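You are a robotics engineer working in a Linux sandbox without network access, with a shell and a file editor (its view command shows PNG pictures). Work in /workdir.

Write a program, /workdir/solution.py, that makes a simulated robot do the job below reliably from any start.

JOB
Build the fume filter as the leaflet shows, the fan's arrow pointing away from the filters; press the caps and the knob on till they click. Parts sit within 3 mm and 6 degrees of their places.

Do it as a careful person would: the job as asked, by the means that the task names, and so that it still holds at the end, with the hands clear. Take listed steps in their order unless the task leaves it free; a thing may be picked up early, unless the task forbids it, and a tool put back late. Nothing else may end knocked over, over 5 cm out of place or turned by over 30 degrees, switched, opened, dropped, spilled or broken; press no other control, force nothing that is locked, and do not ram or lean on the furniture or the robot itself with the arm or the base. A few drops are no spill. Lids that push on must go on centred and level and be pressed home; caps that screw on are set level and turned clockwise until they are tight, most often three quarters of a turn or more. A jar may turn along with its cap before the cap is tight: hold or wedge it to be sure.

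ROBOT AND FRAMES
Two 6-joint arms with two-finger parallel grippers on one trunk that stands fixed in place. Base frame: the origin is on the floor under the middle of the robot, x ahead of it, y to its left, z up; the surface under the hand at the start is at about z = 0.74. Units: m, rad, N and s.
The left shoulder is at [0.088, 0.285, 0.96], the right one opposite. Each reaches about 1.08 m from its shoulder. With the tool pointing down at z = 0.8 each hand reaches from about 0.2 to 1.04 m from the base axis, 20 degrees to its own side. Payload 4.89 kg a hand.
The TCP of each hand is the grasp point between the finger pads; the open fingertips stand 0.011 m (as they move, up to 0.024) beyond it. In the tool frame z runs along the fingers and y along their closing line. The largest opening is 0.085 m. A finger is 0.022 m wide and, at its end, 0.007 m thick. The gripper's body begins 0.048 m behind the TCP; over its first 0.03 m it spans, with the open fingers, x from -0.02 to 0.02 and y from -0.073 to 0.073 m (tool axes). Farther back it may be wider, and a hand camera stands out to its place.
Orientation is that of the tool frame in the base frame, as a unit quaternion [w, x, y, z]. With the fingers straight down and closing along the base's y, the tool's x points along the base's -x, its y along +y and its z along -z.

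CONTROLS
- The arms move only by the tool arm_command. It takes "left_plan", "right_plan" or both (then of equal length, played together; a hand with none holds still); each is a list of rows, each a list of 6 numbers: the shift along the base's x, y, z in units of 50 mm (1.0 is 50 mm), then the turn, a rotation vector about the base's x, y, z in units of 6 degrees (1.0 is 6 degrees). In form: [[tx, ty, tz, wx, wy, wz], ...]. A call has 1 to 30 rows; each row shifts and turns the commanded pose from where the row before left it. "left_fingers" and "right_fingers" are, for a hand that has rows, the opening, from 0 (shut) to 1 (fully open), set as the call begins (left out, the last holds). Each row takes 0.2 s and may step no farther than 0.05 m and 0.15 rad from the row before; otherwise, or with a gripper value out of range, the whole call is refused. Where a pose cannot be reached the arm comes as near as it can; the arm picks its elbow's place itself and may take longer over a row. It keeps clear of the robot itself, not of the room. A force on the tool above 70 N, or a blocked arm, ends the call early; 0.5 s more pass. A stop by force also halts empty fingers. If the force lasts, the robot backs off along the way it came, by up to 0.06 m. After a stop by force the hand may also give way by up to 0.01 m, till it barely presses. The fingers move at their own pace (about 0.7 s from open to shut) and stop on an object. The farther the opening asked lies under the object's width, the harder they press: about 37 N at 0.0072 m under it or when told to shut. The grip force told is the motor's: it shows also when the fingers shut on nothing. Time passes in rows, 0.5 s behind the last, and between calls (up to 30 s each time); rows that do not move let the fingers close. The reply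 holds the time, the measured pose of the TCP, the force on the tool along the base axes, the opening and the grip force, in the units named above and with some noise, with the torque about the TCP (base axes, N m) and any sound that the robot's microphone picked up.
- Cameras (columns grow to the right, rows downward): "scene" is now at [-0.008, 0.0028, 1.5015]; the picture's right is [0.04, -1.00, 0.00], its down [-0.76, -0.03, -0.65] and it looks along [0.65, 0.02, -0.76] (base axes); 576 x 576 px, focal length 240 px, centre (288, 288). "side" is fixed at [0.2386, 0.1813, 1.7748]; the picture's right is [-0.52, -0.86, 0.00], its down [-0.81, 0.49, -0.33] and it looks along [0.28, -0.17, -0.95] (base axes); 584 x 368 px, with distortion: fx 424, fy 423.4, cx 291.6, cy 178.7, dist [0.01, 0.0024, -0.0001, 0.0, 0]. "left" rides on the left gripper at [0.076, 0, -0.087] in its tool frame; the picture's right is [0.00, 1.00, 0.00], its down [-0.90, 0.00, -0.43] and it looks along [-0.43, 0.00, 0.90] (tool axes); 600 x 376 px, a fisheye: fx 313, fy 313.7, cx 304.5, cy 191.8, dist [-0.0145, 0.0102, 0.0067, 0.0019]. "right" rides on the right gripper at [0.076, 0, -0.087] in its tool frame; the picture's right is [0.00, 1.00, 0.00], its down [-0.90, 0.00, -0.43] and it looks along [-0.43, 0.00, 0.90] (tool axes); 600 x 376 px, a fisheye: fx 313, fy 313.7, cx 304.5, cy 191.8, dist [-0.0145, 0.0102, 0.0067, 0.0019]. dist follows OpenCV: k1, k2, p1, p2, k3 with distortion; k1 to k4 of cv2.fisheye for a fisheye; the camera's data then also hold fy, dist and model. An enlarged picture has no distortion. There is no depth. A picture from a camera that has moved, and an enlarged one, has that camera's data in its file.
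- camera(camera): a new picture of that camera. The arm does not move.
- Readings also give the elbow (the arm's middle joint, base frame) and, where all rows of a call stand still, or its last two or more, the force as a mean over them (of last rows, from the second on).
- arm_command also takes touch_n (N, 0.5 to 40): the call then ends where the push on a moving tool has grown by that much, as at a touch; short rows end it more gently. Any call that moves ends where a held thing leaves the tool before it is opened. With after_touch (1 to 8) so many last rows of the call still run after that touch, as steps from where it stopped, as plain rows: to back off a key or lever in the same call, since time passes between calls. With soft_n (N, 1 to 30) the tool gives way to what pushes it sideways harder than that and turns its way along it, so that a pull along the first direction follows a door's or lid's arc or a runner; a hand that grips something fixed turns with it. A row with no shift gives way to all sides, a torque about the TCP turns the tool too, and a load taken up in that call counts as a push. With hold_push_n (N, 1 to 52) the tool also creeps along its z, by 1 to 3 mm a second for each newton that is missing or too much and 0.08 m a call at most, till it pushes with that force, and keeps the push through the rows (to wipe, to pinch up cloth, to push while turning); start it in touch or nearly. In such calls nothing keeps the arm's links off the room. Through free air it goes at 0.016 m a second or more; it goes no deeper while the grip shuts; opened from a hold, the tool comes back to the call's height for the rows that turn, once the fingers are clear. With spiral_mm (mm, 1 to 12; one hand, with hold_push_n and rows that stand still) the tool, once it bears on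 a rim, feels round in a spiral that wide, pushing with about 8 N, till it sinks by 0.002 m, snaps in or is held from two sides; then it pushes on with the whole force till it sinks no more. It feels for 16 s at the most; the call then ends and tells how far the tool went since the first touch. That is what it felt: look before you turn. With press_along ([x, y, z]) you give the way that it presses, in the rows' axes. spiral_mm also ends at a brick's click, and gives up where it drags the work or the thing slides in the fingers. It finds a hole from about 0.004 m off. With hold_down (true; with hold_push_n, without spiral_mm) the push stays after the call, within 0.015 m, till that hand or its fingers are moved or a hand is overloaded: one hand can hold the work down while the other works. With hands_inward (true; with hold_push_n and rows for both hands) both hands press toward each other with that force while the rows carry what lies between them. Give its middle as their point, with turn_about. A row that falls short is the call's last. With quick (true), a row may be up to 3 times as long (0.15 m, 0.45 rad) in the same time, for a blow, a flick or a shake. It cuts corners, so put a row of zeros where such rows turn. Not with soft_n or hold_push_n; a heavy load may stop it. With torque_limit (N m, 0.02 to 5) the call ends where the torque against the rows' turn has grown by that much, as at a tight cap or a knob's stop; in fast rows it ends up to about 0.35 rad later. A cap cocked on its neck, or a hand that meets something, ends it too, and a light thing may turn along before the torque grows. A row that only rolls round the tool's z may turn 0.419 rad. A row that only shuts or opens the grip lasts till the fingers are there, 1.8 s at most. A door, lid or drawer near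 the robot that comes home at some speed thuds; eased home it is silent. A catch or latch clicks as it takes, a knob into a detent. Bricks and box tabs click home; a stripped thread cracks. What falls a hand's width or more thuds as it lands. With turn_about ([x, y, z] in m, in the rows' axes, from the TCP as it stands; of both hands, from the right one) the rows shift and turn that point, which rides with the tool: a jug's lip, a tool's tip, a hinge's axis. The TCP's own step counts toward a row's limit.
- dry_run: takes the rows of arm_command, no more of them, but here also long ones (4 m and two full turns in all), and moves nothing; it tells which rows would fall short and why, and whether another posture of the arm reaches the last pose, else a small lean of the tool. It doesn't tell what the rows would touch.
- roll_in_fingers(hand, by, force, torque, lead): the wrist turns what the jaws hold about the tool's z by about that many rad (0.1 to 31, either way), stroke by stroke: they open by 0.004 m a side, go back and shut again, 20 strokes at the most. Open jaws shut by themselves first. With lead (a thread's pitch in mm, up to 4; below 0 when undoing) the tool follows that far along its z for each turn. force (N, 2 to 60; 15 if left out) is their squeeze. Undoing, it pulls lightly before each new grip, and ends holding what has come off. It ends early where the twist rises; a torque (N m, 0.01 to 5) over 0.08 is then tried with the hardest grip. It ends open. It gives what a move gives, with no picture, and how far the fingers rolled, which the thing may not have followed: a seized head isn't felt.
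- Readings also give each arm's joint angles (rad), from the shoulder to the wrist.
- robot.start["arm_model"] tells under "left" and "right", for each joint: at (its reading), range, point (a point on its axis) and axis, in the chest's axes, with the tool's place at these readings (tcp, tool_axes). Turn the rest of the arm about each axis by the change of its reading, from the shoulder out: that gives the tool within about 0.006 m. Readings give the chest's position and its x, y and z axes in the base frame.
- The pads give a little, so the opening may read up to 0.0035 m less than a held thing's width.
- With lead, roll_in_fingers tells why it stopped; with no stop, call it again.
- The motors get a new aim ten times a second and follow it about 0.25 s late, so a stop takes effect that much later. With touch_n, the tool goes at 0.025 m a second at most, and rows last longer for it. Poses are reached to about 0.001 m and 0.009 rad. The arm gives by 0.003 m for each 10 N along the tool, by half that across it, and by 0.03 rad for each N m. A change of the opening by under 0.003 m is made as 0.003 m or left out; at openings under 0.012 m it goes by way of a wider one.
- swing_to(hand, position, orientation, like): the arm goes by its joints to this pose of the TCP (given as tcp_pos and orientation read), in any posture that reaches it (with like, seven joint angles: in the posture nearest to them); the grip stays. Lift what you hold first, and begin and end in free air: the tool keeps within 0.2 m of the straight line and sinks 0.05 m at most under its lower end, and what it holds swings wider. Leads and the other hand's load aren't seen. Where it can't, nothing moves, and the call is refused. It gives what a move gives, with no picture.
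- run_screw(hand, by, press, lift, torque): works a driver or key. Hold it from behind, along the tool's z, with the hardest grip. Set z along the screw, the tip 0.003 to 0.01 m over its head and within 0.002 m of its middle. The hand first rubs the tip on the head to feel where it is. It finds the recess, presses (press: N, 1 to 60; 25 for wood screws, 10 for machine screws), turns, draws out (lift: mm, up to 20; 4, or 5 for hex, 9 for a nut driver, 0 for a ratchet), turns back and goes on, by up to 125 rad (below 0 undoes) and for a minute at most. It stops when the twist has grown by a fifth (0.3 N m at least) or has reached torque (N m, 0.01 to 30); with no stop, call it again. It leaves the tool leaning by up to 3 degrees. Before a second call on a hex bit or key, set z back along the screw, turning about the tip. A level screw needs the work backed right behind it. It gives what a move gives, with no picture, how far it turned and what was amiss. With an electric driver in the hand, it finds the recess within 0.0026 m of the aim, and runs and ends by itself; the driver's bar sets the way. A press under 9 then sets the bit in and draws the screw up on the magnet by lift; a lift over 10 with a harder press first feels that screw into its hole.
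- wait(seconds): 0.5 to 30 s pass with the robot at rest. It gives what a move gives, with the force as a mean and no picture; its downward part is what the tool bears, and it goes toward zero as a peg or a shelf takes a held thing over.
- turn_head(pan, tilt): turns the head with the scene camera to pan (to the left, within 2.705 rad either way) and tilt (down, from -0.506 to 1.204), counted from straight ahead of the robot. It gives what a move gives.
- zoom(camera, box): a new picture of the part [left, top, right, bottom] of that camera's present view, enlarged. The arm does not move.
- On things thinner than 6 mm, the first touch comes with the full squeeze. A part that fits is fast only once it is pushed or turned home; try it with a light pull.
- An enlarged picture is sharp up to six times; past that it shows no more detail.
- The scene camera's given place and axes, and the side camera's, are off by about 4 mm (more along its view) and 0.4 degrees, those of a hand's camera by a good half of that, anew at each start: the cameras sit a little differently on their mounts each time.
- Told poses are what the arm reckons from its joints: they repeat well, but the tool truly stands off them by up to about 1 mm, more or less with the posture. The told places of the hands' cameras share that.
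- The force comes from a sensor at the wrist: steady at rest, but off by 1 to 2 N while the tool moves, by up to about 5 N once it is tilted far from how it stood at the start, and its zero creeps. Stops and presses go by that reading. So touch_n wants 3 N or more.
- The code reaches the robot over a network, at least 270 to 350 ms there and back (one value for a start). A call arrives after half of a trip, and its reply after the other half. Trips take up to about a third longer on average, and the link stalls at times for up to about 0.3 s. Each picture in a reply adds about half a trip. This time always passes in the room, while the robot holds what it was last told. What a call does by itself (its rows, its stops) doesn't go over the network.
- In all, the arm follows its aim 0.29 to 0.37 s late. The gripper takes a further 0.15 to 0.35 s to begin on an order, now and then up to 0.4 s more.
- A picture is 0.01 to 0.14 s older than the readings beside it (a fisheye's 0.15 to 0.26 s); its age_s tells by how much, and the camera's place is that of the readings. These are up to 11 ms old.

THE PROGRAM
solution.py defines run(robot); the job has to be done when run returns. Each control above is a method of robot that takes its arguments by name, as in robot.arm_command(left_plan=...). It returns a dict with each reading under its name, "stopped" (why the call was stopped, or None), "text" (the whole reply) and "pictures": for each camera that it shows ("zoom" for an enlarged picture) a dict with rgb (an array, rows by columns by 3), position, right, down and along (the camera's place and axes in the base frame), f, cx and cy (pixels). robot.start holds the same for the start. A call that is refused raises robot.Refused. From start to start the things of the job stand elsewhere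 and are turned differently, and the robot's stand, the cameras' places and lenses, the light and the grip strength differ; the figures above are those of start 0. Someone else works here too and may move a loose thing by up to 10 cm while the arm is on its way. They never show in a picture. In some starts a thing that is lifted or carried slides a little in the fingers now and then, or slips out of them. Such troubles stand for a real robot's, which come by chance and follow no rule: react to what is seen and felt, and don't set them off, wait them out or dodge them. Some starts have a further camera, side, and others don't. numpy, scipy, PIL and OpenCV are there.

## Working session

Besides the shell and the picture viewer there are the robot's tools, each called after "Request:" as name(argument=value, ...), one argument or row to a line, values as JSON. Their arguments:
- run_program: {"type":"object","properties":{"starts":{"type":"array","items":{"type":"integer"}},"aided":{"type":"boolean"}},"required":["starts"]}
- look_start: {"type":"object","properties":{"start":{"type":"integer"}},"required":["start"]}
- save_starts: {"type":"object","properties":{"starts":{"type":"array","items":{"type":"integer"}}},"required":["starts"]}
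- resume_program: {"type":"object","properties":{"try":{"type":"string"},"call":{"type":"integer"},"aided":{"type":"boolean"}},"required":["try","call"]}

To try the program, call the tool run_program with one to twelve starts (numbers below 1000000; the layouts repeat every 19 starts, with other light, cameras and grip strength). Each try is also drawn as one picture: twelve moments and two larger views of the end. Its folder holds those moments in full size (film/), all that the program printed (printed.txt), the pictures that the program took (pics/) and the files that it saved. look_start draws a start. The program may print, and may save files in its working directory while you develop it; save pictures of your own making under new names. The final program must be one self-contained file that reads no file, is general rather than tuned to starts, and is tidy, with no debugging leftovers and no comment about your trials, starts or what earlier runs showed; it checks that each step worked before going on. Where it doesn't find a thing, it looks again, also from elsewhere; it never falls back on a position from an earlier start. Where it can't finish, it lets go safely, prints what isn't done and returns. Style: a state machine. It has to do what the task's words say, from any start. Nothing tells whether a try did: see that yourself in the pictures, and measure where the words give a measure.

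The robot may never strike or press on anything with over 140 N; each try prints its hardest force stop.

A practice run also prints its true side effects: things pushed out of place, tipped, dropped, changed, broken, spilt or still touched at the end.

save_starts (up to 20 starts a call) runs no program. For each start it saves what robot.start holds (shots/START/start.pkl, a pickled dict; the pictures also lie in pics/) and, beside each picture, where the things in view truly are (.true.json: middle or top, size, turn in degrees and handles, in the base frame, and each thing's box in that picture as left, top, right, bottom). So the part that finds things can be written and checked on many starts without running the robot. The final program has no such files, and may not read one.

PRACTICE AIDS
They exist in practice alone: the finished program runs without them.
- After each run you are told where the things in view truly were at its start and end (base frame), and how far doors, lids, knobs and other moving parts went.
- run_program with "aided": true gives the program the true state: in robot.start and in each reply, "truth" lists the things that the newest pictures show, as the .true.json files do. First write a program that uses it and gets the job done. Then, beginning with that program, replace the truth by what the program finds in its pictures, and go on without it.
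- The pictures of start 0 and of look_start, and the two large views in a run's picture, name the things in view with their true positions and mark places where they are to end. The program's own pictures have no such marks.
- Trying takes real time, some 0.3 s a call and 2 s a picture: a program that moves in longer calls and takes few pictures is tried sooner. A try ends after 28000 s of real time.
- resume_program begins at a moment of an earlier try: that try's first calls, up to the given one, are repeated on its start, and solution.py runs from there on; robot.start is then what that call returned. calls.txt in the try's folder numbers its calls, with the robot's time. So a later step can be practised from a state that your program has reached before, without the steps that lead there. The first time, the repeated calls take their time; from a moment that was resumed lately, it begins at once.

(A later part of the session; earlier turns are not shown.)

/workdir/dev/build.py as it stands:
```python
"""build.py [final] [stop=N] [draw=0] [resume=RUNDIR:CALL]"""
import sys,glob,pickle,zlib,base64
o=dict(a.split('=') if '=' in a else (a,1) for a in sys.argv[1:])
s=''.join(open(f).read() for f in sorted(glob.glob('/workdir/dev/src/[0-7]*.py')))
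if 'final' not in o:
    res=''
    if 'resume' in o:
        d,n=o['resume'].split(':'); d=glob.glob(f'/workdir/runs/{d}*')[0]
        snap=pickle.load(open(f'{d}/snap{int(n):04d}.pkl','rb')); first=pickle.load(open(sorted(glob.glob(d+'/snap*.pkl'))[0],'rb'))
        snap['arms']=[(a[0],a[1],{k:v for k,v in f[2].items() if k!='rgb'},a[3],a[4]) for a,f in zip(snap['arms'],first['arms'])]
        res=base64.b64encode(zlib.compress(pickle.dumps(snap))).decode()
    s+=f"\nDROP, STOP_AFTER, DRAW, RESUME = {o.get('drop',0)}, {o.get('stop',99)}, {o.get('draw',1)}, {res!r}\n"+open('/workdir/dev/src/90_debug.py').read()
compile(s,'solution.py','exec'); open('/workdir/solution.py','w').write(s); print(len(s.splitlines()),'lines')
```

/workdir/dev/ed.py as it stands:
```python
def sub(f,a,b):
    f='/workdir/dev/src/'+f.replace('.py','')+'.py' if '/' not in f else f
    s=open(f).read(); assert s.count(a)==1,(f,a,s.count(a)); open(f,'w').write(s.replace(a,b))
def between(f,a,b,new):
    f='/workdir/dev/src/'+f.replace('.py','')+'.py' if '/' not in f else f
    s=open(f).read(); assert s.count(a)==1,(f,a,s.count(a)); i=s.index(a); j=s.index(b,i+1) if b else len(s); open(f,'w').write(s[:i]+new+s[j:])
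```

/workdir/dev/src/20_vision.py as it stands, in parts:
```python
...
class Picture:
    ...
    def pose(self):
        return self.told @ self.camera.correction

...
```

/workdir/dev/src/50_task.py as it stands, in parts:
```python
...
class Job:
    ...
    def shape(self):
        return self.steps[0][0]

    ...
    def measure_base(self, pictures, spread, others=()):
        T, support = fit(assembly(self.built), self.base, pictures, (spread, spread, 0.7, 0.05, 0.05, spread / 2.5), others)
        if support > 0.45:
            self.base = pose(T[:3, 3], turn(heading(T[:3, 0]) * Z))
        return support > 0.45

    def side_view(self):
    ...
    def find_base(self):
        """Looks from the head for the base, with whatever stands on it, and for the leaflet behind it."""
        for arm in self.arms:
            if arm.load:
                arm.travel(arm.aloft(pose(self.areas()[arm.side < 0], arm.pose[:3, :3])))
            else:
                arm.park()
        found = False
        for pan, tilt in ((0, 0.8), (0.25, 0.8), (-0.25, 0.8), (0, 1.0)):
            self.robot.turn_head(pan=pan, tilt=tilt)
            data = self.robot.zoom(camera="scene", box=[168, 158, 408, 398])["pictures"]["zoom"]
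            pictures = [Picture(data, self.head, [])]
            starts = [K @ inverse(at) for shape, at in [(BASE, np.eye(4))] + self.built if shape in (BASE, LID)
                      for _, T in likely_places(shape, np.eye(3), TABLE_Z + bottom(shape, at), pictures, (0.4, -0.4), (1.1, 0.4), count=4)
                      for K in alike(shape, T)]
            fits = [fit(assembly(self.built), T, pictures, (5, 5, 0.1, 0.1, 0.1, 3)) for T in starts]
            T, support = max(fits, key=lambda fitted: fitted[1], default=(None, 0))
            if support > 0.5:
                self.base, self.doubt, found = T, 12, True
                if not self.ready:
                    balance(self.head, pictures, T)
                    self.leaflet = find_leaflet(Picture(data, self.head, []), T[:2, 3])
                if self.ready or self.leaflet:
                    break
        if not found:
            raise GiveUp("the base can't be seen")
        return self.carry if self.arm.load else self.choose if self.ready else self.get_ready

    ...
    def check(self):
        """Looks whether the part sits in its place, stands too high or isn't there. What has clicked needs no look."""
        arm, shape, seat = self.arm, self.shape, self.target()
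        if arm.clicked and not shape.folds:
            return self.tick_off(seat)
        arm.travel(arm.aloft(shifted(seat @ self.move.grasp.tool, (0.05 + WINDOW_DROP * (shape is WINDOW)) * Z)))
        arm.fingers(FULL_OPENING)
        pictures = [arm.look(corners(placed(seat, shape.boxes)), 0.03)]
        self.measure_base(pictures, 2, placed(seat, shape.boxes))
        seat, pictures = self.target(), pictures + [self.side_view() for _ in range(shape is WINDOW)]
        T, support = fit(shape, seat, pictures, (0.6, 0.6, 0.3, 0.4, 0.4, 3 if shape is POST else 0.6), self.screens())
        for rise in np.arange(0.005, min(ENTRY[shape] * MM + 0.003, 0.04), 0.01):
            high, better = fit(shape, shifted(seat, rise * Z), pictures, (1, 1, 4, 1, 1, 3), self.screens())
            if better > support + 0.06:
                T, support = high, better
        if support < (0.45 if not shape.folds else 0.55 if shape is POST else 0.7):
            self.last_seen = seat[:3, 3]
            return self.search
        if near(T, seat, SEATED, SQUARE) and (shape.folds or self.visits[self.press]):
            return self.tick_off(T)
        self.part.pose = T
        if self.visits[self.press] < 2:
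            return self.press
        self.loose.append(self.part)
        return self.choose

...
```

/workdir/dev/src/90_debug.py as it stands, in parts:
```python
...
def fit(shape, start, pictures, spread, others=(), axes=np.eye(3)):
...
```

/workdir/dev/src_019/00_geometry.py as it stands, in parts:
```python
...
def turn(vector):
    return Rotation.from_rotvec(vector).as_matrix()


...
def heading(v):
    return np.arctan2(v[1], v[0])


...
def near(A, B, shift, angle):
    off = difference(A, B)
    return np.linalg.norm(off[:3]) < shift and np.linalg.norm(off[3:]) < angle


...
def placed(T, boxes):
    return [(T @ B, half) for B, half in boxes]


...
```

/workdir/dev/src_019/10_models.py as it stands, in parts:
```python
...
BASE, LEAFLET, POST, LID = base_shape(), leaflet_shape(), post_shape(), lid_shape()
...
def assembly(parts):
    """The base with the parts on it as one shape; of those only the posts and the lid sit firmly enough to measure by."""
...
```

```bash
cd /workdir && cat > /tmp/e.py <<'EOF'
from ed import *
sub('50_task','''                self.base, self.doubt, found = T, 12, True
''','''                self.base = self.base if self.ready and near(T, self.base, 0.012, 0.04) else T
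                self.doubt, found = 12, True
''')
sub('50_task','''        T, support = fit(assembly(self.built), self.base, pictures, (spread, spread, 0.7, 0.05, 0.05, spread / 2.5), others)
        if support > 0.45:
            self.base = pose(T[:3, 3], turn(heading(T[:3, 0]) * Z))
        return support > 0.45
''','''        """Tells whether the base is about where it was. A fainter match will do once the head has seen it there twice."""
        T, support = fit(assembly(self.built), self.base, pictures, (spread, spread, 0.7, 0.05, 0.05, spread / 2.5), others)
        found = support > (0.45 if self.visits[self.find_base] < 2 else 0.36)
        if found:
            self.base = pose(T[:3, 3], turn(heading(T[:3, 0]) * Z))
        return found
''')
sub('50_task','''        self.measure_base(pictures, 2, placed(seat, shape.boxes))
        seat, pictures =''','''        found = self.measure_base(pictures, 2, placed(seat, shape.boxes))
        seat, pictures =''')
sub('50_task','''        if support < (0.45 if not shape.folds else 0.55 if shape is POST else 0.7):''','''        if not found or support < (0.45 if not shape.folds else 0.55 if shape is POST else 0.7):''')
EOF
dev/py /tmp/e.py; python3 dev/build.py drop=0.16 && rm -rf dev/src_020 && cp -r dev/src dev/src_020
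```

```text
2163 lines
```

Request:
run_program(
  starts=[171,174,176,177,178,181,182,185,187,188,189,190],
)

```text
start 171: the program ran to its end; ended at 1571 s after 611 calls; force stops 0; side effects: none; picture: runs/020_start171/film.png
truly, at the start (base frame, m): filter base middle [0.601, 0.023, 0.794], turned -87.0 degrees; slotted post middle [0.577, -0.182, 0.79], turned -98.0 degrees; slotted post middle [0.577, -0.242, 0.79], turned -91.0 degrees; slotted post middle [0.578, -0.302, 0.79], turned -84.0 degrees; slotted post middle [0.579, -0.362, 0.79], turned -77.0 degrees; side window middle [0.636, -0.271, 0.789], turned 1.0 degrees; end grille middle [0.51, 0.232, 0.789], turned -91.0 degrees; side window middle [0.686, -0.271, 0.789], turned 1.0 degrees; end grille middle [0.646, 0.425, 0.789], turned -91.0 degrees; dust screen middle [0.51, 0.292, 0.789], turned -91.0 degrees; pleated filter middle [0.765, 0.355, 0.751], turned 23.0 degrees; carbon cassette middle [0.512, 0.431, 0.789], turned -91.0 degrees; carbon cassette middle [0.645, 0.26, 0.789], turned -91.0 degrees; filter fan middle [0.511, 0.361, 0.789], turned 89.0 degrees; filter lid middle [0.468, -0.273, 0.763], turned -89.0 degrees; rod cap middle [0.58, 0.328, 0.756], turned 14.0 degrees
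truly, at the end (base frame, m): filter base middle [0.601, 0.023, 0.794], turned -87.0 degrees; slotted post middle [0.578, -0.079, 0.793], turned -87.0 degrees; slotted post middle [0.678, -0.073, 0.793], turned -87.0 degrees; slotted post middle [0.667, 0.127, 0.793], turned -86.0 degrees; slotted post middle [0.567, 0.121, 0.793], turned -87.0 degrees; side window middle [0.572, 0.021, 0.792], turned 3.0 degrees; end grille middle [0.629, -0.075, 0.792], turned -87.0 degrees; side window middle [0.673, 0.027, 0.792], turned 3.0 degrees; end grille middle [0.617, 0.124, 0.792], turned -87.0 degrees; dust screen middle [0.619, 0.095, 0.792], turned -87.0 degrees; pleated filter middle [0.62, 0.064, 0.792], turned 93.0 degrees; carbon cassette middle [0.624, -0.004, 0.792], turned -87.0 degrees; carbon cassette middle [0.623, 0.028, 0.792], turned -87.0 degrees; filter fan middle [0.626, -0.04, 0.792], turned -87.0 degrees; filter lid middle [0.622, 0.024, 0.848], turned -87.0 degrees; rod cap middle [0.678, -0.073, 0.847], turned -62.0 degrees
The fume filter is built.
end t=1571 calls=611 pics=151 cpu=211

start 174: the program ran to its end; ended at 1520 s after 442 calls; force stops 1, the hardest at 70 N; side effects: none; picture: runs/020_start174/film.png
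truly, at the start (base frame, m): filter base middle [0.806, 0.039, 0.794], turned -82.0 degrees; slotted post middle [0.786, -0.168, 0.79], turned -95.0 degrees; slotted post middle [0.79, -0.228, 0.79], turned -88.0 degrees; slotted post middle [0.794, -0.288, 0.79], turned -81.0 degrees; slotted post middle [0.798, -0.348, 0.79], turned -74.0 degrees; side window middle [0.85, -0.254, 0.789], turned 4.0 degrees; end grille middle [0.71, 0.225, 0.789], turned -90.0 degrees; side window middle [0.9, -0.251, 0.789], turned 4.0 degrees; end grille middle [0.845, 0.42, 0.789], turned -90.0 degrees; dust screen middle [0.71, 0.285, 0.789], turned -90.0 degrees; pleated filter middle [0.845, 0.34, 0.789], turned -90.0 degrees; carbon cassette middle [0.71, 0.425, 0.789], turned -90.0 degrees; carbon cassette middle [0.845, 0.255, 0.789], turned -90.0 degrees; filter fan middle [0.71, 0.355, 0.789], turned 90.0 degrees; filter lid middle [0.682, -0.265, 0.763], turned -86.0 degrees; rod cap middle [0.767, 0.316, 0.756], turned -25.0 degrees
truly, at the end (base frame, m): filter base middle [0.806, 0.039, 0.794], turned -82.0 degrees; slotted post middle [0.864, 0.148, 0.793], turned -83.0 degrees; slotted post middle [0.891, -0.05, 0.793], turned -82.0 degrees; slotted post middle [0.791, -0.063, 0.793], turned -82.0 degrees; slotted post middle [0.765, 0.135, 0.793], turned -83.0 degrees; side window middle [0.85, -0.254, 0.789], turned 4.0 degrees; end grille middle [0.714, 0.218, 0.789], turned -90.0 degrees; side window middle [0.9, -0.251, 0.789], turned 4.0 degrees; end grille middle [0.849, 0.413, 0.789], turned -90.0 degrees; dust screen middle [0.818, 0.113, 0.792], turned -82.0 degrees; pleated filter middle [0.822, 0.081, 0.792], turned -83.0 degrees; carbon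 cassette middle [0.71, 0.418, 0.789], turned -90.0 degrees; carbon cassette middle [0.827, 0.046, 0.792], turned -82.0 degrees; filter fan middle [0.714, 0.347, 0.789], turned 90.0 degrees; filter lid middle [0.682, -0.265, 0.763], turned -86.0 degrees; rod cap middle [0.771, 0.309, 0.756], turned -25.0 degrees
Stopped: not found.
Not done: carbon cassette, fan, end grille, end grille, side window, side window, lid, cap, cap, cap, cap, knob
end t=1520 calls=442 pics=127 cpu=472

start 176: the program ran to its end; ended at 1408 s after 573 calls; force stops 0; side effects: none; picture: runs/020_start176/film.png
truly, at the start (base frame, m): filter base middle [0.753, -0.003, 0.794], turned -171.0 degrees; slotted post middle [0.747, -0.228, 0.79], turned -98.0 degrees; slotted post middle [0.747, -0.288, 0.79], turned -91.0 degrees; slotted post middle [0.748, -0.348, 0.79], turned -84.0 degrees; slotted post middle [0.748, -0.408, 0.79], turned -77.0 degrees; side window middle [0.805, -0.317, 0.789], turned 1.0 degrees; end grille middle [0.66, 0.175, 0.789], turned -90.0 degrees; side window middle [0.855, -0.317, 0.789], turned 1.0 degrees; end grille middle [0.795, 0.37, 0.789], turned -90.0 degrees; dust screen middle [0.66, 0.235, 0.789], turned -90.0 degrees; pleated filter middle [0.874, 0.305, 0.788], turned 71.0 degrees; carbon cassette middle [0.66, 0.375, 0.789], turned -90.0 degrees; carbon cassette middle [0.795, 0.205, 0.789], turned -90.0 degrees; filter fan middle [0.66, 0.305, 0.789], turned 90.0 degrees; filter lid middle [0.638, -0.375, 0.763], turned -90.0 degrees; rod cap middle [0.728, 0.378, 0.756], turned 51.0 degrees
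truly, at the end (base frame, m): filter base middle [0.753, -0.003, 0.794], turned -171.0 degrees; slotted post middle [0.665, -0.09, 0.793], turned -81.0 degrees; slotted post middle [0.863, -0.058, 0.793], turned -81.0 degrees; slotted post middle [0.847, 0.04, 0.793], turned -81.0 degrees; slotted post middle [0.65, 0.009, 0.793], turned -81.0 degrees; side window middle [0.765, -0.074, 0.792], turned 99.0 degrees; end grille middle [0.658, -0.041, 0.792], turned -171.0 degrees; side window middle [0.748, 0.025, 0.792], turned 99.0 degrees; end grille middle [0.855, -0.009, 0.792], turned -171.0 degrees; dust screen middle [0.827, -0.013, 0.792], turned -171.0 degrees; pleated filter middle [0.796, -0.018, 0.792], turned 9.0 degrees; carbon cassette middle [0.761, -0.023, 0.792], turned -171.0 degrees; carbon cassette middle [0.729, -0.028, 0.792], turned -171.0 degrees; filter fan middle [0.693, -0.035, 0.792], turned -171.0 degrees; filter lid middle [0.757, -0.024, 0.848], turned 9.0 degrees; rod cap middle [0.665, -0.09, 0.847], turned -1.0 degrees
The fume filter is built.
end t=1408 calls=573 pics=144 cpu=129

start 177: the program ran to its end; ended at 1550 s after 597 calls; force stops 0; side effects: none; picture: runs/020_start177/film.png
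truly, at the start (base frame, m): filter base middle [0.824, -0.132, 0.794], turned -94.0 degrees; slotted post middle [0.783, -0.34, 0.79], turned -96.0 degrees; slotted post middle [0.786, -0.4, 0.79], turned -89.0 degrees; slotted post middle [0.789, -0.459, 0.79], turned -82.0 degrees; slotted post middle [0.792, -0.519, 0.79], turned -75.0 degrees; side window middle [0.846, -0.427, 0.789], turned 3.0 degrees; end grille middle [0.724, 0.081, 0.789], turned -89.0 degrees; side window middle [0.896, -0.424, 0.789], turned 3.0 degrees; end grille middle [0.856, 0.278, 0.789], turned -89.0 degrees; dust screen middle [0.723, 0.141, 0.789], turned -89.0 degrees; pleated filter middle [0.857, 0.198, 0.789], turned -89.0 degrees; carbon cassette middle [0.721, 0.281, 0.789], turned -89.0 degrees; carbon cassette middle [0.858, 0.113, 0.789], turned -89.0 degrees; filter fan middle [0.722, 0.211, 0.789], turned 91.0 degrees; filter lid middle [0.678, -0.435, 0.763], turned -87.0 degrees; rod cap middle [0.89, 0.308, 0.756], turned -158.0 degrees
truly, at the end (base frame, m): filter base middle [0.824, -0.132, 0.794], turned -94.0 degrees; slotted post middle [0.904, -0.038, 0.793], turned -94.0 degrees; slotted post middle [0.889, -0.238, 0.793], turned -95.0 degrees; slotted post middle [0.804, -0.031, 0.793], turned -95.0 degrees; slotted post middle [0.788, -0.23, 0.793], turned -94.0 degrees; side window middle [0.796, -0.131, 0.792], turned 176.0 degrees; end grille middle [0.839, -0.234, 0.792], turned -95.0 degrees; side window middle [0.897, -0.138, 0.792], turned 176.0 degrees; end grille middle [0.854, -0.034, 0.792], turned -94.0 degrees; dust screen middle [0.852, -0.063, 0.792], turned -95.0 degrees; pleated filter middle [0.849, -0.094, 0.792], turned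 -94.0 degrees; carbon cassette middle [0.846, -0.13, 0.792], turned -94.0 degrees; carbon cassette middle [0.844, -0.161, 0.792], turned -94.0 degrees; filter fan middle [0.842, -0.198, 0.792], turned -95.0 degrees; filter lid middle [0.847, -0.134, 0.848], turned 86.0 degrees; rod cap middle [0.904, -0.038, 0.847], turned 123.0 degrees
The fume filter is built.
end t=1550 calls=597 pics=146 cpu=146

start 178: the program ran to its end; ended at 1358 s after 538 calls; force stops 0; side effects: none; picture: runs/020_start178/film.png
truly, at the start (base frame, m): filter base middle [0.812, -0.023, 0.794], turned -88.0 degrees; slotted post middle [0.809, -0.225, 0.79], turned -104.0 degrees; slotted post middle [0.804, -0.285, 0.79], turned -97.0 degrees; slotted post middle [0.8, -0.345, 0.79], turned -90.0 degrees; slotted post middle [0.795, -0.404, 0.79], turned -83.0 degrees; side window middle [0.86, -0.319, 0.789], turned -5.0 degrees; end grille middle [0.703, 0.181, 0.789], turned -93.0 degrees; side window middle [0.91, -0.324, 0.789], turned -5.0 degrees; end grille middle [0.847, 0.369, 0.789], turned -93.0 degrees; dust screen middle [0.706, 0.24, 0.789], turned -93.0 degrees; pleated filter middle [0.97, 0.349, 0.751], turned 85.0 degrees; carbon cassette middle [0.713, 0.38, 0.789], turned -93.0 degrees; carbon cassette middle [0.839, 0.204, 0.789], turned -93.0 degrees; filter fan middle [0.709, 0.31, 0.789], turned 87.0 degrees; filter lid middle [0.692, -0.306, 0.763], turned -95.0 degrees; rod cap middle [0.712, 0.346, 0.756], turned 102.0 degrees
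truly, at the end (base frame, m): filter base middle [0.812, -0.023, 0.794], turned -88.0 degrees; slotted post middle [0.78, 0.076, 0.793], turned -88.0 degrees; slotted post middle [0.88, 0.08, 0.793], turned -87.0 degrees; slotted post middle [0.888, -0.12, 0.793], turned -88.0 degrees; slotted post middle [0.788, -0.124, 0.793], turned -87.0 degrees; side window middle [0.884, -0.02, 0.792], turned 2.0 degrees; end grille middle [0.838, -0.122, 0.792], turned -88.0 degrees; side window middle [0.784, -0.024, 0.792], turned 2.0 degrees; end grille middle [0.831, 0.078, 0.792], turned -88.0 degrees; dust screen middle [0.831, 0.049, 0.792], turned -88.0 degrees; pleated filter middle [0.832, 0.017, 0.792], turned -88.0 degrees; carbon cassette middle [0.835, -0.049, 0.792], turned -88.0 degrees; carbon cassette middle [0.834, -0.018, 0.792], turned -88.0 degrees; filter fan middle [0.837, -0.086, 0.792], turned -88.0 degrees; filter lid middle [0.834, -0.022, 0.848], turned -88.0 degrees; rod cap middle [0.78, 0.076, 0.847], turned -1.0 degrees
The fume filter is built.
end t=1358 calls=538 pics=139 cpu=127

start 181: the program ran to its end; ended at 633 s after 224 calls; force stops 1, the hardest at 76 N; side effects: none; picture: runs/020_start181/film.png
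truly, at the start (base frame, m): filter base middle [0.683, 0.046, 0.794], turned -89.0 degrees; slotted post middle [0.691, -0.188, 0.79], turned -98.0 degrees; slotted post middle [0.692, -0.248, 0.79], turned -91.0 degrees; slotted post middle [0.693, -0.308, 0.79], turned -84.0 degrees; slotted post middle [0.695, -0.368, 0.79], turned -77.0 degrees; side window middle [0.751, -0.277, 0.789], turned 1.0 degrees; end grille middle [0.61, 0.225, 0.789], turned -90.0 degrees; side window middle [0.801, -0.275, 0.789], turned 1.0 degrees; end grille middle [0.745, 0.42, 0.789], turned -90.0 degrees; dust screen middle [0.61, 0.285, 0.789], turned -90.0 degrees; pleated filter middle [0.835, 0.368, 0.786], turned -109.0 degrees; carbon cassette middle [0.61, 0.425, 0.789], turned -90.0 degrees; carbon cassette middle [0.745, 0.255, 0.789], turned -90.0 degrees; filter fan middle [0.61, 0.355, 0.789], turned 90.0 degrees; filter lid middle [0.583, -0.28, 0.763], turned -89.0 degrees; rod cap middle [0.54, 0.367, 0.756], turned -171.0 degrees
truly, at the end (base frame, m): filter base middle [0.636, -0.108, 0.806], turned 0.0 degrees; slotted post middle [0.736, -0.135, 0.809], turned 1.0 degrees; slotted post middle [0.736, -0.036, 0.794], turned 0.0 degrees; slotted post middle [0.516, 0.045, 0.781], turned -30.0 degrees; slotted post middle [0.791, -0.061, 0.759], turned -143.0 degrees; side window middle [0.752, -0.28, 0.789], turned 1.0 degrees; end grille middle [0.61, 0.225, 0.789], turned -90.0 degrees; side window middle [0.802, -0.283, 0.789], turned 1.0 degrees; end grille middle [0.745, 0.42, 0.789], turned -90.0 degrees; dust screen middle [0.61, 0.285, 0.789], turned -90.0 degrees; pleated filter middle [0.835, 0.368, 0.786], turned -109.0 degrees; carbon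 cassette middle [0.61, 0.425, 0.789], turned -90.0 degrees; carbon cassette middle [0.745, 0.255, 0.789], turned -90.0 degrees; filter fan middle [0.61, 0.355, 0.789], turned 90.0 degrees; filter lid middle [0.584, -0.281, 0.763], turned -89.0 degrees; rod cap middle [0.54, 0.367, 0.756], turned -171.0 degrees
Stopped: the base can't be seen.
Not done: post, dust screen, pleated filter, carbon cassette, carbon cassette, fan, end grille, end grille, side window, side window, lid, cap, cap, cap, cap, knob
end t=633 calls=224 pics=69 cpu=159

start 182: the program ran to its end; ended at 1678 s after 668 calls; force stops 0; side effects: none; picture: runs/020_start182/film.png
truly, at the start (base frame, m): filter base middle [0.629, 0.027, 0.794], turned 85.0 degrees; slotted post middle [0.648, -0.181, 0.79], turned -100.0 degrees; slotted post middle [0.647, -0.241, 0.79], turned -93.0 degrees; slotted post middle [0.645, -0.301, 0.79], turned -86.0 degrees; slotted post middle [0.644, -0.361, 0.79], turned -79.0 degrees; side window middle [0.704, -0.273, 0.789], turned -1.0 degrees; end grille middle [0.56, 0.225, 0.789], turned -90.0 degrees; side window middle [0.754, -0.274, 0.789], turned -1.0 degrees; end grille middle [0.695, 0.42, 0.789], turned -90.0 degrees; dust screen middle [0.56, 0.285, 0.789], turned -90.0 degrees; pleated filter middle [0.759, 0.356, 0.789], turned -116.0 degrees; carbon cassette middle [0.56, 0.425, 0.789], turned -90.0 degrees; carbon cassette middle [0.695, 0.255, 0.789], turned -90.0 degrees; filter fan middle [0.56, 0.355, 0.789], turned 90.0 degrees; filter lid middle [0.536, -0.269, 0.763], turned -91.0 degrees; rod cap middle [0.483, 0.363, 0.756], turned 165.0 degrees
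truly, at the end (base frame, m): filter base middle [0.63, 0.027, 0.794], turned 85.0 degrees; slotted post middle [0.549, -0.066, 0.793], turned -95.0 degrees; slotted post middle [0.649, -0.075, 0.793], turned -96.0 degrees; slotted post middle [0.666, 0.124, 0.793], turned -95.0 degrees; slotted post middle [0.567, 0.133, 0.793], turned -5.0 degrees; side window middle [0.658, 0.024, 0.792], turned -5.0 degrees; end grille middle [0.616, 0.128, 0.792], turned -95.0 degrees; side window middle [0.558, 0.033, 0.792], turned -5.0 degrees; end grille middle [0.598, -0.071, 0.792], turned -95.0 degrees; dust screen middle [0.601, -0.043, 0.792], turned -95.0 degrees; pleated filter middle [0.605, -0.011, 0.792], turned -95.0 degrees; carbon cassette middle [0.61, 0.056, 0.792], turned 85.0 degrees; carbon cassette middle [0.607, 0.024, 0.792], turned -95.0 degrees; filter fan middle [0.613, 0.092, 0.792], turned 85.0 degrees; filter lid middle [0.608, 0.029, 0.848], turned -95.0 degrees; rod cap middle [0.567, 0.133, 0.847], turned -155.0 degrees
The fume filter is built.
end t=1678 calls=668 pics=166 cpu=192

start 185: the program ran to its end; ended at 1481 s after 591 calls; force stops 0; side effects: none; picture: runs/020_start185/film.png
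truly, at the start (base frame, m): filter base middle [0.771, -0.072, 0.794], turned 97.0 degrees; slotted post middle [0.749, -0.287, 0.79], turned -104.0 degrees; slotted post middle [0.744, -0.347, 0.79], turned -97.0 degrees; slotted post middle [0.739, -0.407, 0.79], turned -90.0 degrees; slotted post middle [0.734, -0.467, 0.79], turned -83.0 degrees; side window middle [0.799, -0.382, 0.789], turned -5.0 degrees; end grille middle [0.66, 0.125, 0.789], turned -90.0 degrees; side window middle [0.849, -0.386, 0.789], turned -5.0 degrees; end grille middle [0.795, 0.32, 0.789], turned -90.0 degrees; dust screen middle [0.66, 0.185, 0.789], turned -90.0 degrees; pleated filter middle [0.795, 0.24, 0.789], turned -90.0 degrees; carbon cassette middle [0.66, 0.325, 0.789], turned -90.0 degrees; carbon cassette middle [0.795, 0.155, 0.789], turned -90.0 degrees; filter fan middle [0.66, 0.255, 0.789], turned 90.0 degrees; filter lid middle [0.631, -0.368, 0.763], turned -95.0 degrees; rod cap middle [0.727, 0.257, 0.756], turned -27.0 degrees
truly, at the end (base frame, m): filter base middle [0.772, -0.072, 0.794], turned 97.0 degrees; slotted post middle [0.713, -0.179, 0.793], turned -83.0 degrees; slotted post middle [0.812, -0.167, 0.793], turned -83.0 degrees; slotted post middle [0.788, 0.031, 0.793], turned -83.0 degrees; slotted post middle [0.688, 0.019, 0.793], turned -84.0 degrees; side window middle [0.8, -0.068, 0.792], turned -173.0 degrees; end grille middle [0.763, -0.173, 0.792], turned -83.0 degrees; side window middle [0.7, -0.08, 0.792], turned -173.0 degrees; end grille middle [0.737, 0.025, 0.792], turned -83.0 degrees; dust screen middle [0.759, -0.145, 0.792], turned -83.0 degrees; pleated filter middle [0.755, -0.114, 0.792], turned -83.0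 degrees; carbon cassette middle [0.751, -0.079, 0.792], turned -83.0 degrees; carbon cassette middle [0.747, -0.047, 0.792], turned -83.0 degrees; filter fan middle [0.742, -0.011, 0.792], turned 97.0 degrees; filter lid middle [0.75, -0.075, 0.848], turned 97.0 degrees; rod cap middle [0.788, 0.031, 0.847], turned -44.0 degrees
The fume filter is built.
end t=1481 calls=591 pics=145 cpu=139

start 187: the program ran to its end; ended at 1591 s after 629 calls; force stops 0; side effects: none; picture: runs/020_start187/film.png
truly, at the start (base frame, m): filter base middle [0.7, 0.014, 0.794], turned 7.0 degrees; slotted post middle [0.687, -0.173, 0.79], turned -92.0 degrees; slotted post middle [0.694, -0.233, 0.79], turned -85.0 degrees; slotted post middle [0.701, -0.292, 0.79], turned -78.0 degrees; slotted post middle [0.708, -0.352, 0.79], turned -71.0 degrees; side window middle [0.755, -0.256, 0.789], turned 7.0 degrees; end grille middle [0.61, 0.225, 0.789], turned -90.0 degrees; side window middle [0.805, -0.25, 0.789], turned 7.0 degrees; end grille middle [0.745, 0.42, 0.789], turned -90.0 degrees; dust screen middle [0.61, 0.285, 0.789], turned -90.0 degrees; pleated filter middle [0.826, 0.36, 0.788], turned 59.0 degrees; carbon cassette middle [0.61, 0.425, 0.789], turned -90.0 degrees; carbon cassette middle [0.745, 0.255, 0.789], turned -90.0 degrees; filter fan middle [0.61, 0.355, 0.789], turned 90.0 degrees; filter lid middle [0.588, -0.275, 0.763], turned -83.0 degrees; rod cap middle [0.531, 0.346, 0.756], turned -134.0 degrees
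truly, at the end (base frame, m): filter base middle [0.7, 0.014, 0.794], turned 7.0 degrees; slotted post middle [0.605, -0.027, 0.793], turned -82.0 degrees; slotted post middle [0.803, -0.002, 0.793], turned -83.0 degrees; slotted post middle [0.79, 0.098, 0.793], turned -82.0 degrees; slotted post middle [0.592, 0.072, 0.793], turned -82.0 degrees; side window middle [0.705, -0.014, 0.792], turned 97.0 degrees; end grille middle [0.797, 0.048, 0.792], turned -173.0 degrees; side window middle [0.692, 0.085, 0.792], turned 97.0 degrees; end grille middle [0.599, 0.022, 0.792], turned -173.0 degrees; dust screen middle [0.627, 0.027, 0.792], turned -173.0 degrees; pleated filter middle [0.658, 0.03, 0.792], turned -173.0 degrees; carbon cassette middle [0.725, 0.039, 0.792], turned -173.0 degrees; carbon cassette middle [0.693, 0.035, 0.792], turned -173.0 degrees; filter fan middle [0.761, 0.044, 0.792], turned 7.0 degrees; filter lid middle [0.698, 0.035, 0.848], turned 8.0 degrees; rod cap middle [0.605, -0.027, 0.847], turned 173.0 degrees
The fume filter is built.
end t=1591 calls=629 pics=149 cpu=169

start 188: the program ran to its end; ended at 1603 s after 641 calls; force stops 0; side effects: none; picture: runs/020_start188/film.png
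truly, at the start (base frame, m): filter base middle [0.729, 0.047, 0.794], turned -21.0 degrees; slotted post middle [0.745, -0.161, 0.79], turned -100.0 degrees; slotted post middle [0.744, -0.221, 0.79], turned -93.0 degrees; slotted post middle [0.742, -0.281, 0.79], turned -86.0 degrees; slotted post middle [0.741, -0.341, 0.79], turned -79.0 degrees; side window middle [0.801, -0.252, 0.789], turned -1.0 degrees; end grille middle [0.66, 0.225, 0.789], turned -90.0 degrees; side window middle [0.851, -0.254, 0.789], turned -1.0 degrees; end grille middle [0.795, 0.42, 0.789], turned -90.0 degrees; dust screen middle [0.66, 0.285, 0.789], turned -90.0 degrees; pleated filter middle [0.922, 0.447, 0.751], turned -54.0 degrees; carbon cassette middle [0.66, 0.425, 0.789], turned -90.0 degrees; carbon cassette middle [0.795, 0.255, 0.789], turned -90.0 degrees; filter fan middle [0.66, 0.355, 0.789], turned 90.0 degrees; filter lid middle [0.619, -0.321, 0.763], turned -108.0 degrees; rod cap middle [0.57, 0.43, 0.756], turned -90.0 degrees
truly, at the end (base frame, m): filter base middle [0.729, 0.046, 0.794], turned -21.0 degrees; slotted post middle [0.848, 0.077, 0.793], turned -113.0 degrees; slotted post middle [0.662, 0.15, 0.793], turned -22.0 degrees; slotted post middle [0.813, -0.016, 0.793], turned -112.0 degrees; slotted post middle [0.626, 0.056, 0.793], turned -22.0 degrees; side window middle [0.755, 0.114, 0.792], turned -111.0 degrees; end grille middle [0.831, 0.03, 0.792], turned -21.0 degrees; side window middle [0.719, 0.02, 0.792], turned -111.0 degrees; end grille middle [0.644, 0.102, 0.792], turned -21.0 degrees; dust screen middle [0.671, 0.093, 0.792], turned -21.0 degrees; pleated filter middle [0.7, 0.081, 0.792], turned -21.0 degrees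; carbon cassette middle [0.763, 0.057, 0.792], turned -21.0 degrees; carbon cassette middle [0.733, 0.068, 0.792], turned -21.0 degrees; filter fan middle [0.797, 0.044, 0.792], turned -21.0 degrees; filter lid middle [0.738, 0.067, 0.848], turned 159.0 degrees; rod cap middle [0.848, 0.077, 0.847], turned -127.0 degrees
The fume filter is built.
end t=1602 calls=641 pics=155 cpu=186

start 189: the program ran to its end; ended at 1410 s after 588 calls; force stops 0; side effects: none; picture: runs/020_start189/film.png
truly, at the start (base frame, m): filter base middle [0.791, 0.098, 0.794], turned -88.0 degrees; slotted post middle [0.81, -0.13, 0.79], turned -106.0 degrees; slotted post middle [0.803, -0.19, 0.79], turned -99.0 degrees; slotted post middle [0.795, -0.249, 0.79], turned -92.0 degrees; slotted post middle [0.788, -0.309, 0.79], turned -85.0 degrees; side window middle [0.857, -0.226, 0.789], turned -7.0 degrees; end grille middle [0.71, 0.275, 0.789], turned -90.0 degrees; side window middle [0.906, -0.232, 0.789], turned -7.0 degrees; end grille middle [0.845, 0.47, 0.789], turned -90.0 degrees; dust screen middle [0.71, 0.335, 0.789], turned -90.0 degrees; pleated filter middle [0.812, 0.418, 0.789], turned -62.0 degrees; carbon cassette middle [0.71, 0.475, 0.789], turned -90.0 degrees; carbon cassette middle [0.845, 0.305, 0.789], turned -90.0 degrees; filter fan middle [0.71, 0.405, 0.789], turned 90.0 degrees; filter lid middle [0.667, -0.265, 0.763], turned -112.0 degrees; rod cap middle [0.612, 0.505, 0.756], turned 12.0 degrees
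truly, at the end (base frame, m): filter base middle [0.791, 0.098, 0.794], turned -88.0 degrees; slotted post middle [0.859, 0.2, 0.793], turned -88.0 degrees; slotted post middle [0.759, 0.198, 0.793], turned -88.0 degrees; slotted post middle [0.866, 0.001, 0.793], turned -88.0 degrees; slotted post middle [0.766, -0.002, 0.793], turned -88.0 degrees; side window middle [0.862, 0.101, 0.792], turned -178.0 degrees; end grille middle [0.817, -0.001, 0.792], turned -88.0 degrees; side window middle [0.763, 0.097, 0.792], turned 2.0 degrees; end grille middle [0.809, 0.199, 0.792], turned -88.0 degrees; dust screen middle [0.811, 0.17, 0.792], turned -88.0 degrees; pleated filter middle [0.811, 0.139, 0.792], turned -88.0 degrees; carbon cassette middle [0.814, 0.071, 0.792], turned -88.0 degrees; carbon cassette middle [0.813, 0.103, 0.792], turned -88.0 degrees; filter fan middle [0.815, 0.036, 0.792], turned -88.0 degrees; filter lid middle [0.812, 0.099, 0.848], turned -88.0 degrees; rod cap middle [0.759, 0.197, 0.847], turned 68.0 degrees
The fume filter is built.
end t=1410 calls=588 pics=145 cpu=156

start 190: the program ran to its end; ended at 1435 s after 576 calls; force stops 0; side effects: none; picture: runs/020_start190/film.png
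truly, at the start (base frame, m): filter base middle [0.601, 0.023, 0.794], turned -87.0 degrees; slotted post middle [0.577, -0.182, 0.79], turned -98.0 degrees; slotted post middle [0.577, -0.242, 0.79], turned -91.0 degrees; slotted post middle [0.578, -0.302, 0.79], turned -84.0 degrees; slotted post middle [0.579, -0.362, 0.79], turned -77.0 degrees; side window middle [0.636, -0.271, 0.789], turned 1.0 degrees; end grille middle [0.51, 0.232, 0.789], turned -91.0 degrees; side window middle [0.686, -0.271, 0.789], turned 1.0 degrees; end grille middle [0.646, 0.425, 0.789], turned -91.0 degrees; dust screen middle [0.51, 0.292, 0.789], turned -91.0 degrees; pleated filter middle [0.765, 0.355, 0.751], turned 23.0 degrees; carbon cassette middle [0.512, 0.431, 0.789], turned -91.0 degrees; carbon cassette middle [0.645, 0.26, 0.789], turned -91.0 degrees; filter fan middle [0.511, 0.361, 0.789], turned 89.0 degrees; filter lid middle [0.468, -0.273, 0.763], turned -89.0 degrees; rod cap middle [0.58, 0.328, 0.756], turned 14.0 degrees
truly, at the end (base frame, m): filter base middle [0.601, 0.023, 0.794], turned -87.0 degrees; slotted post middle [0.578, -0.079, 0.793], turned -87.0 degrees; slotted post middle [0.678, -0.073, 0.793], turned -87.0 degrees; slotted post middle [0.667, 0.126, 0.793], turned -87.0 degrees; slotted post middle [0.567, 0.121, 0.793], turned -89.0 degrees; side window middle [0.572, 0.021, 0.792], turned 3.0 degrees; end grille middle [0.629, -0.076, 0.792], turned -87.0 degrees; side window middle [0.673, 0.027, 0.792], turned 3.0 degrees; end grille middle [0.617, 0.123, 0.792], turned -87.0 degrees; dust screen middle [0.618, 0.095, 0.792], turned -87.0 degrees; pleated filter middle [0.621, 0.063, 0.792], turned 93.0 degrees;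 carbon cassette middle [0.624, -0.004, 0.792], turned -87.0 degrees; carbon cassette middle [0.623, 0.028, 0.792], turned -87.0 degrees; filter fan middle [0.626, -0.04, 0.792], turned -87.0 degrees; filter lid middle [0.623, 0.025, 0.848], turned -87.0 degrees; rod cap middle [0.678, -0.073, 0.847], turned -13.0 degrees
The fume filter is built.
end t=1435 calls=576 pics=139 cpu=137
```

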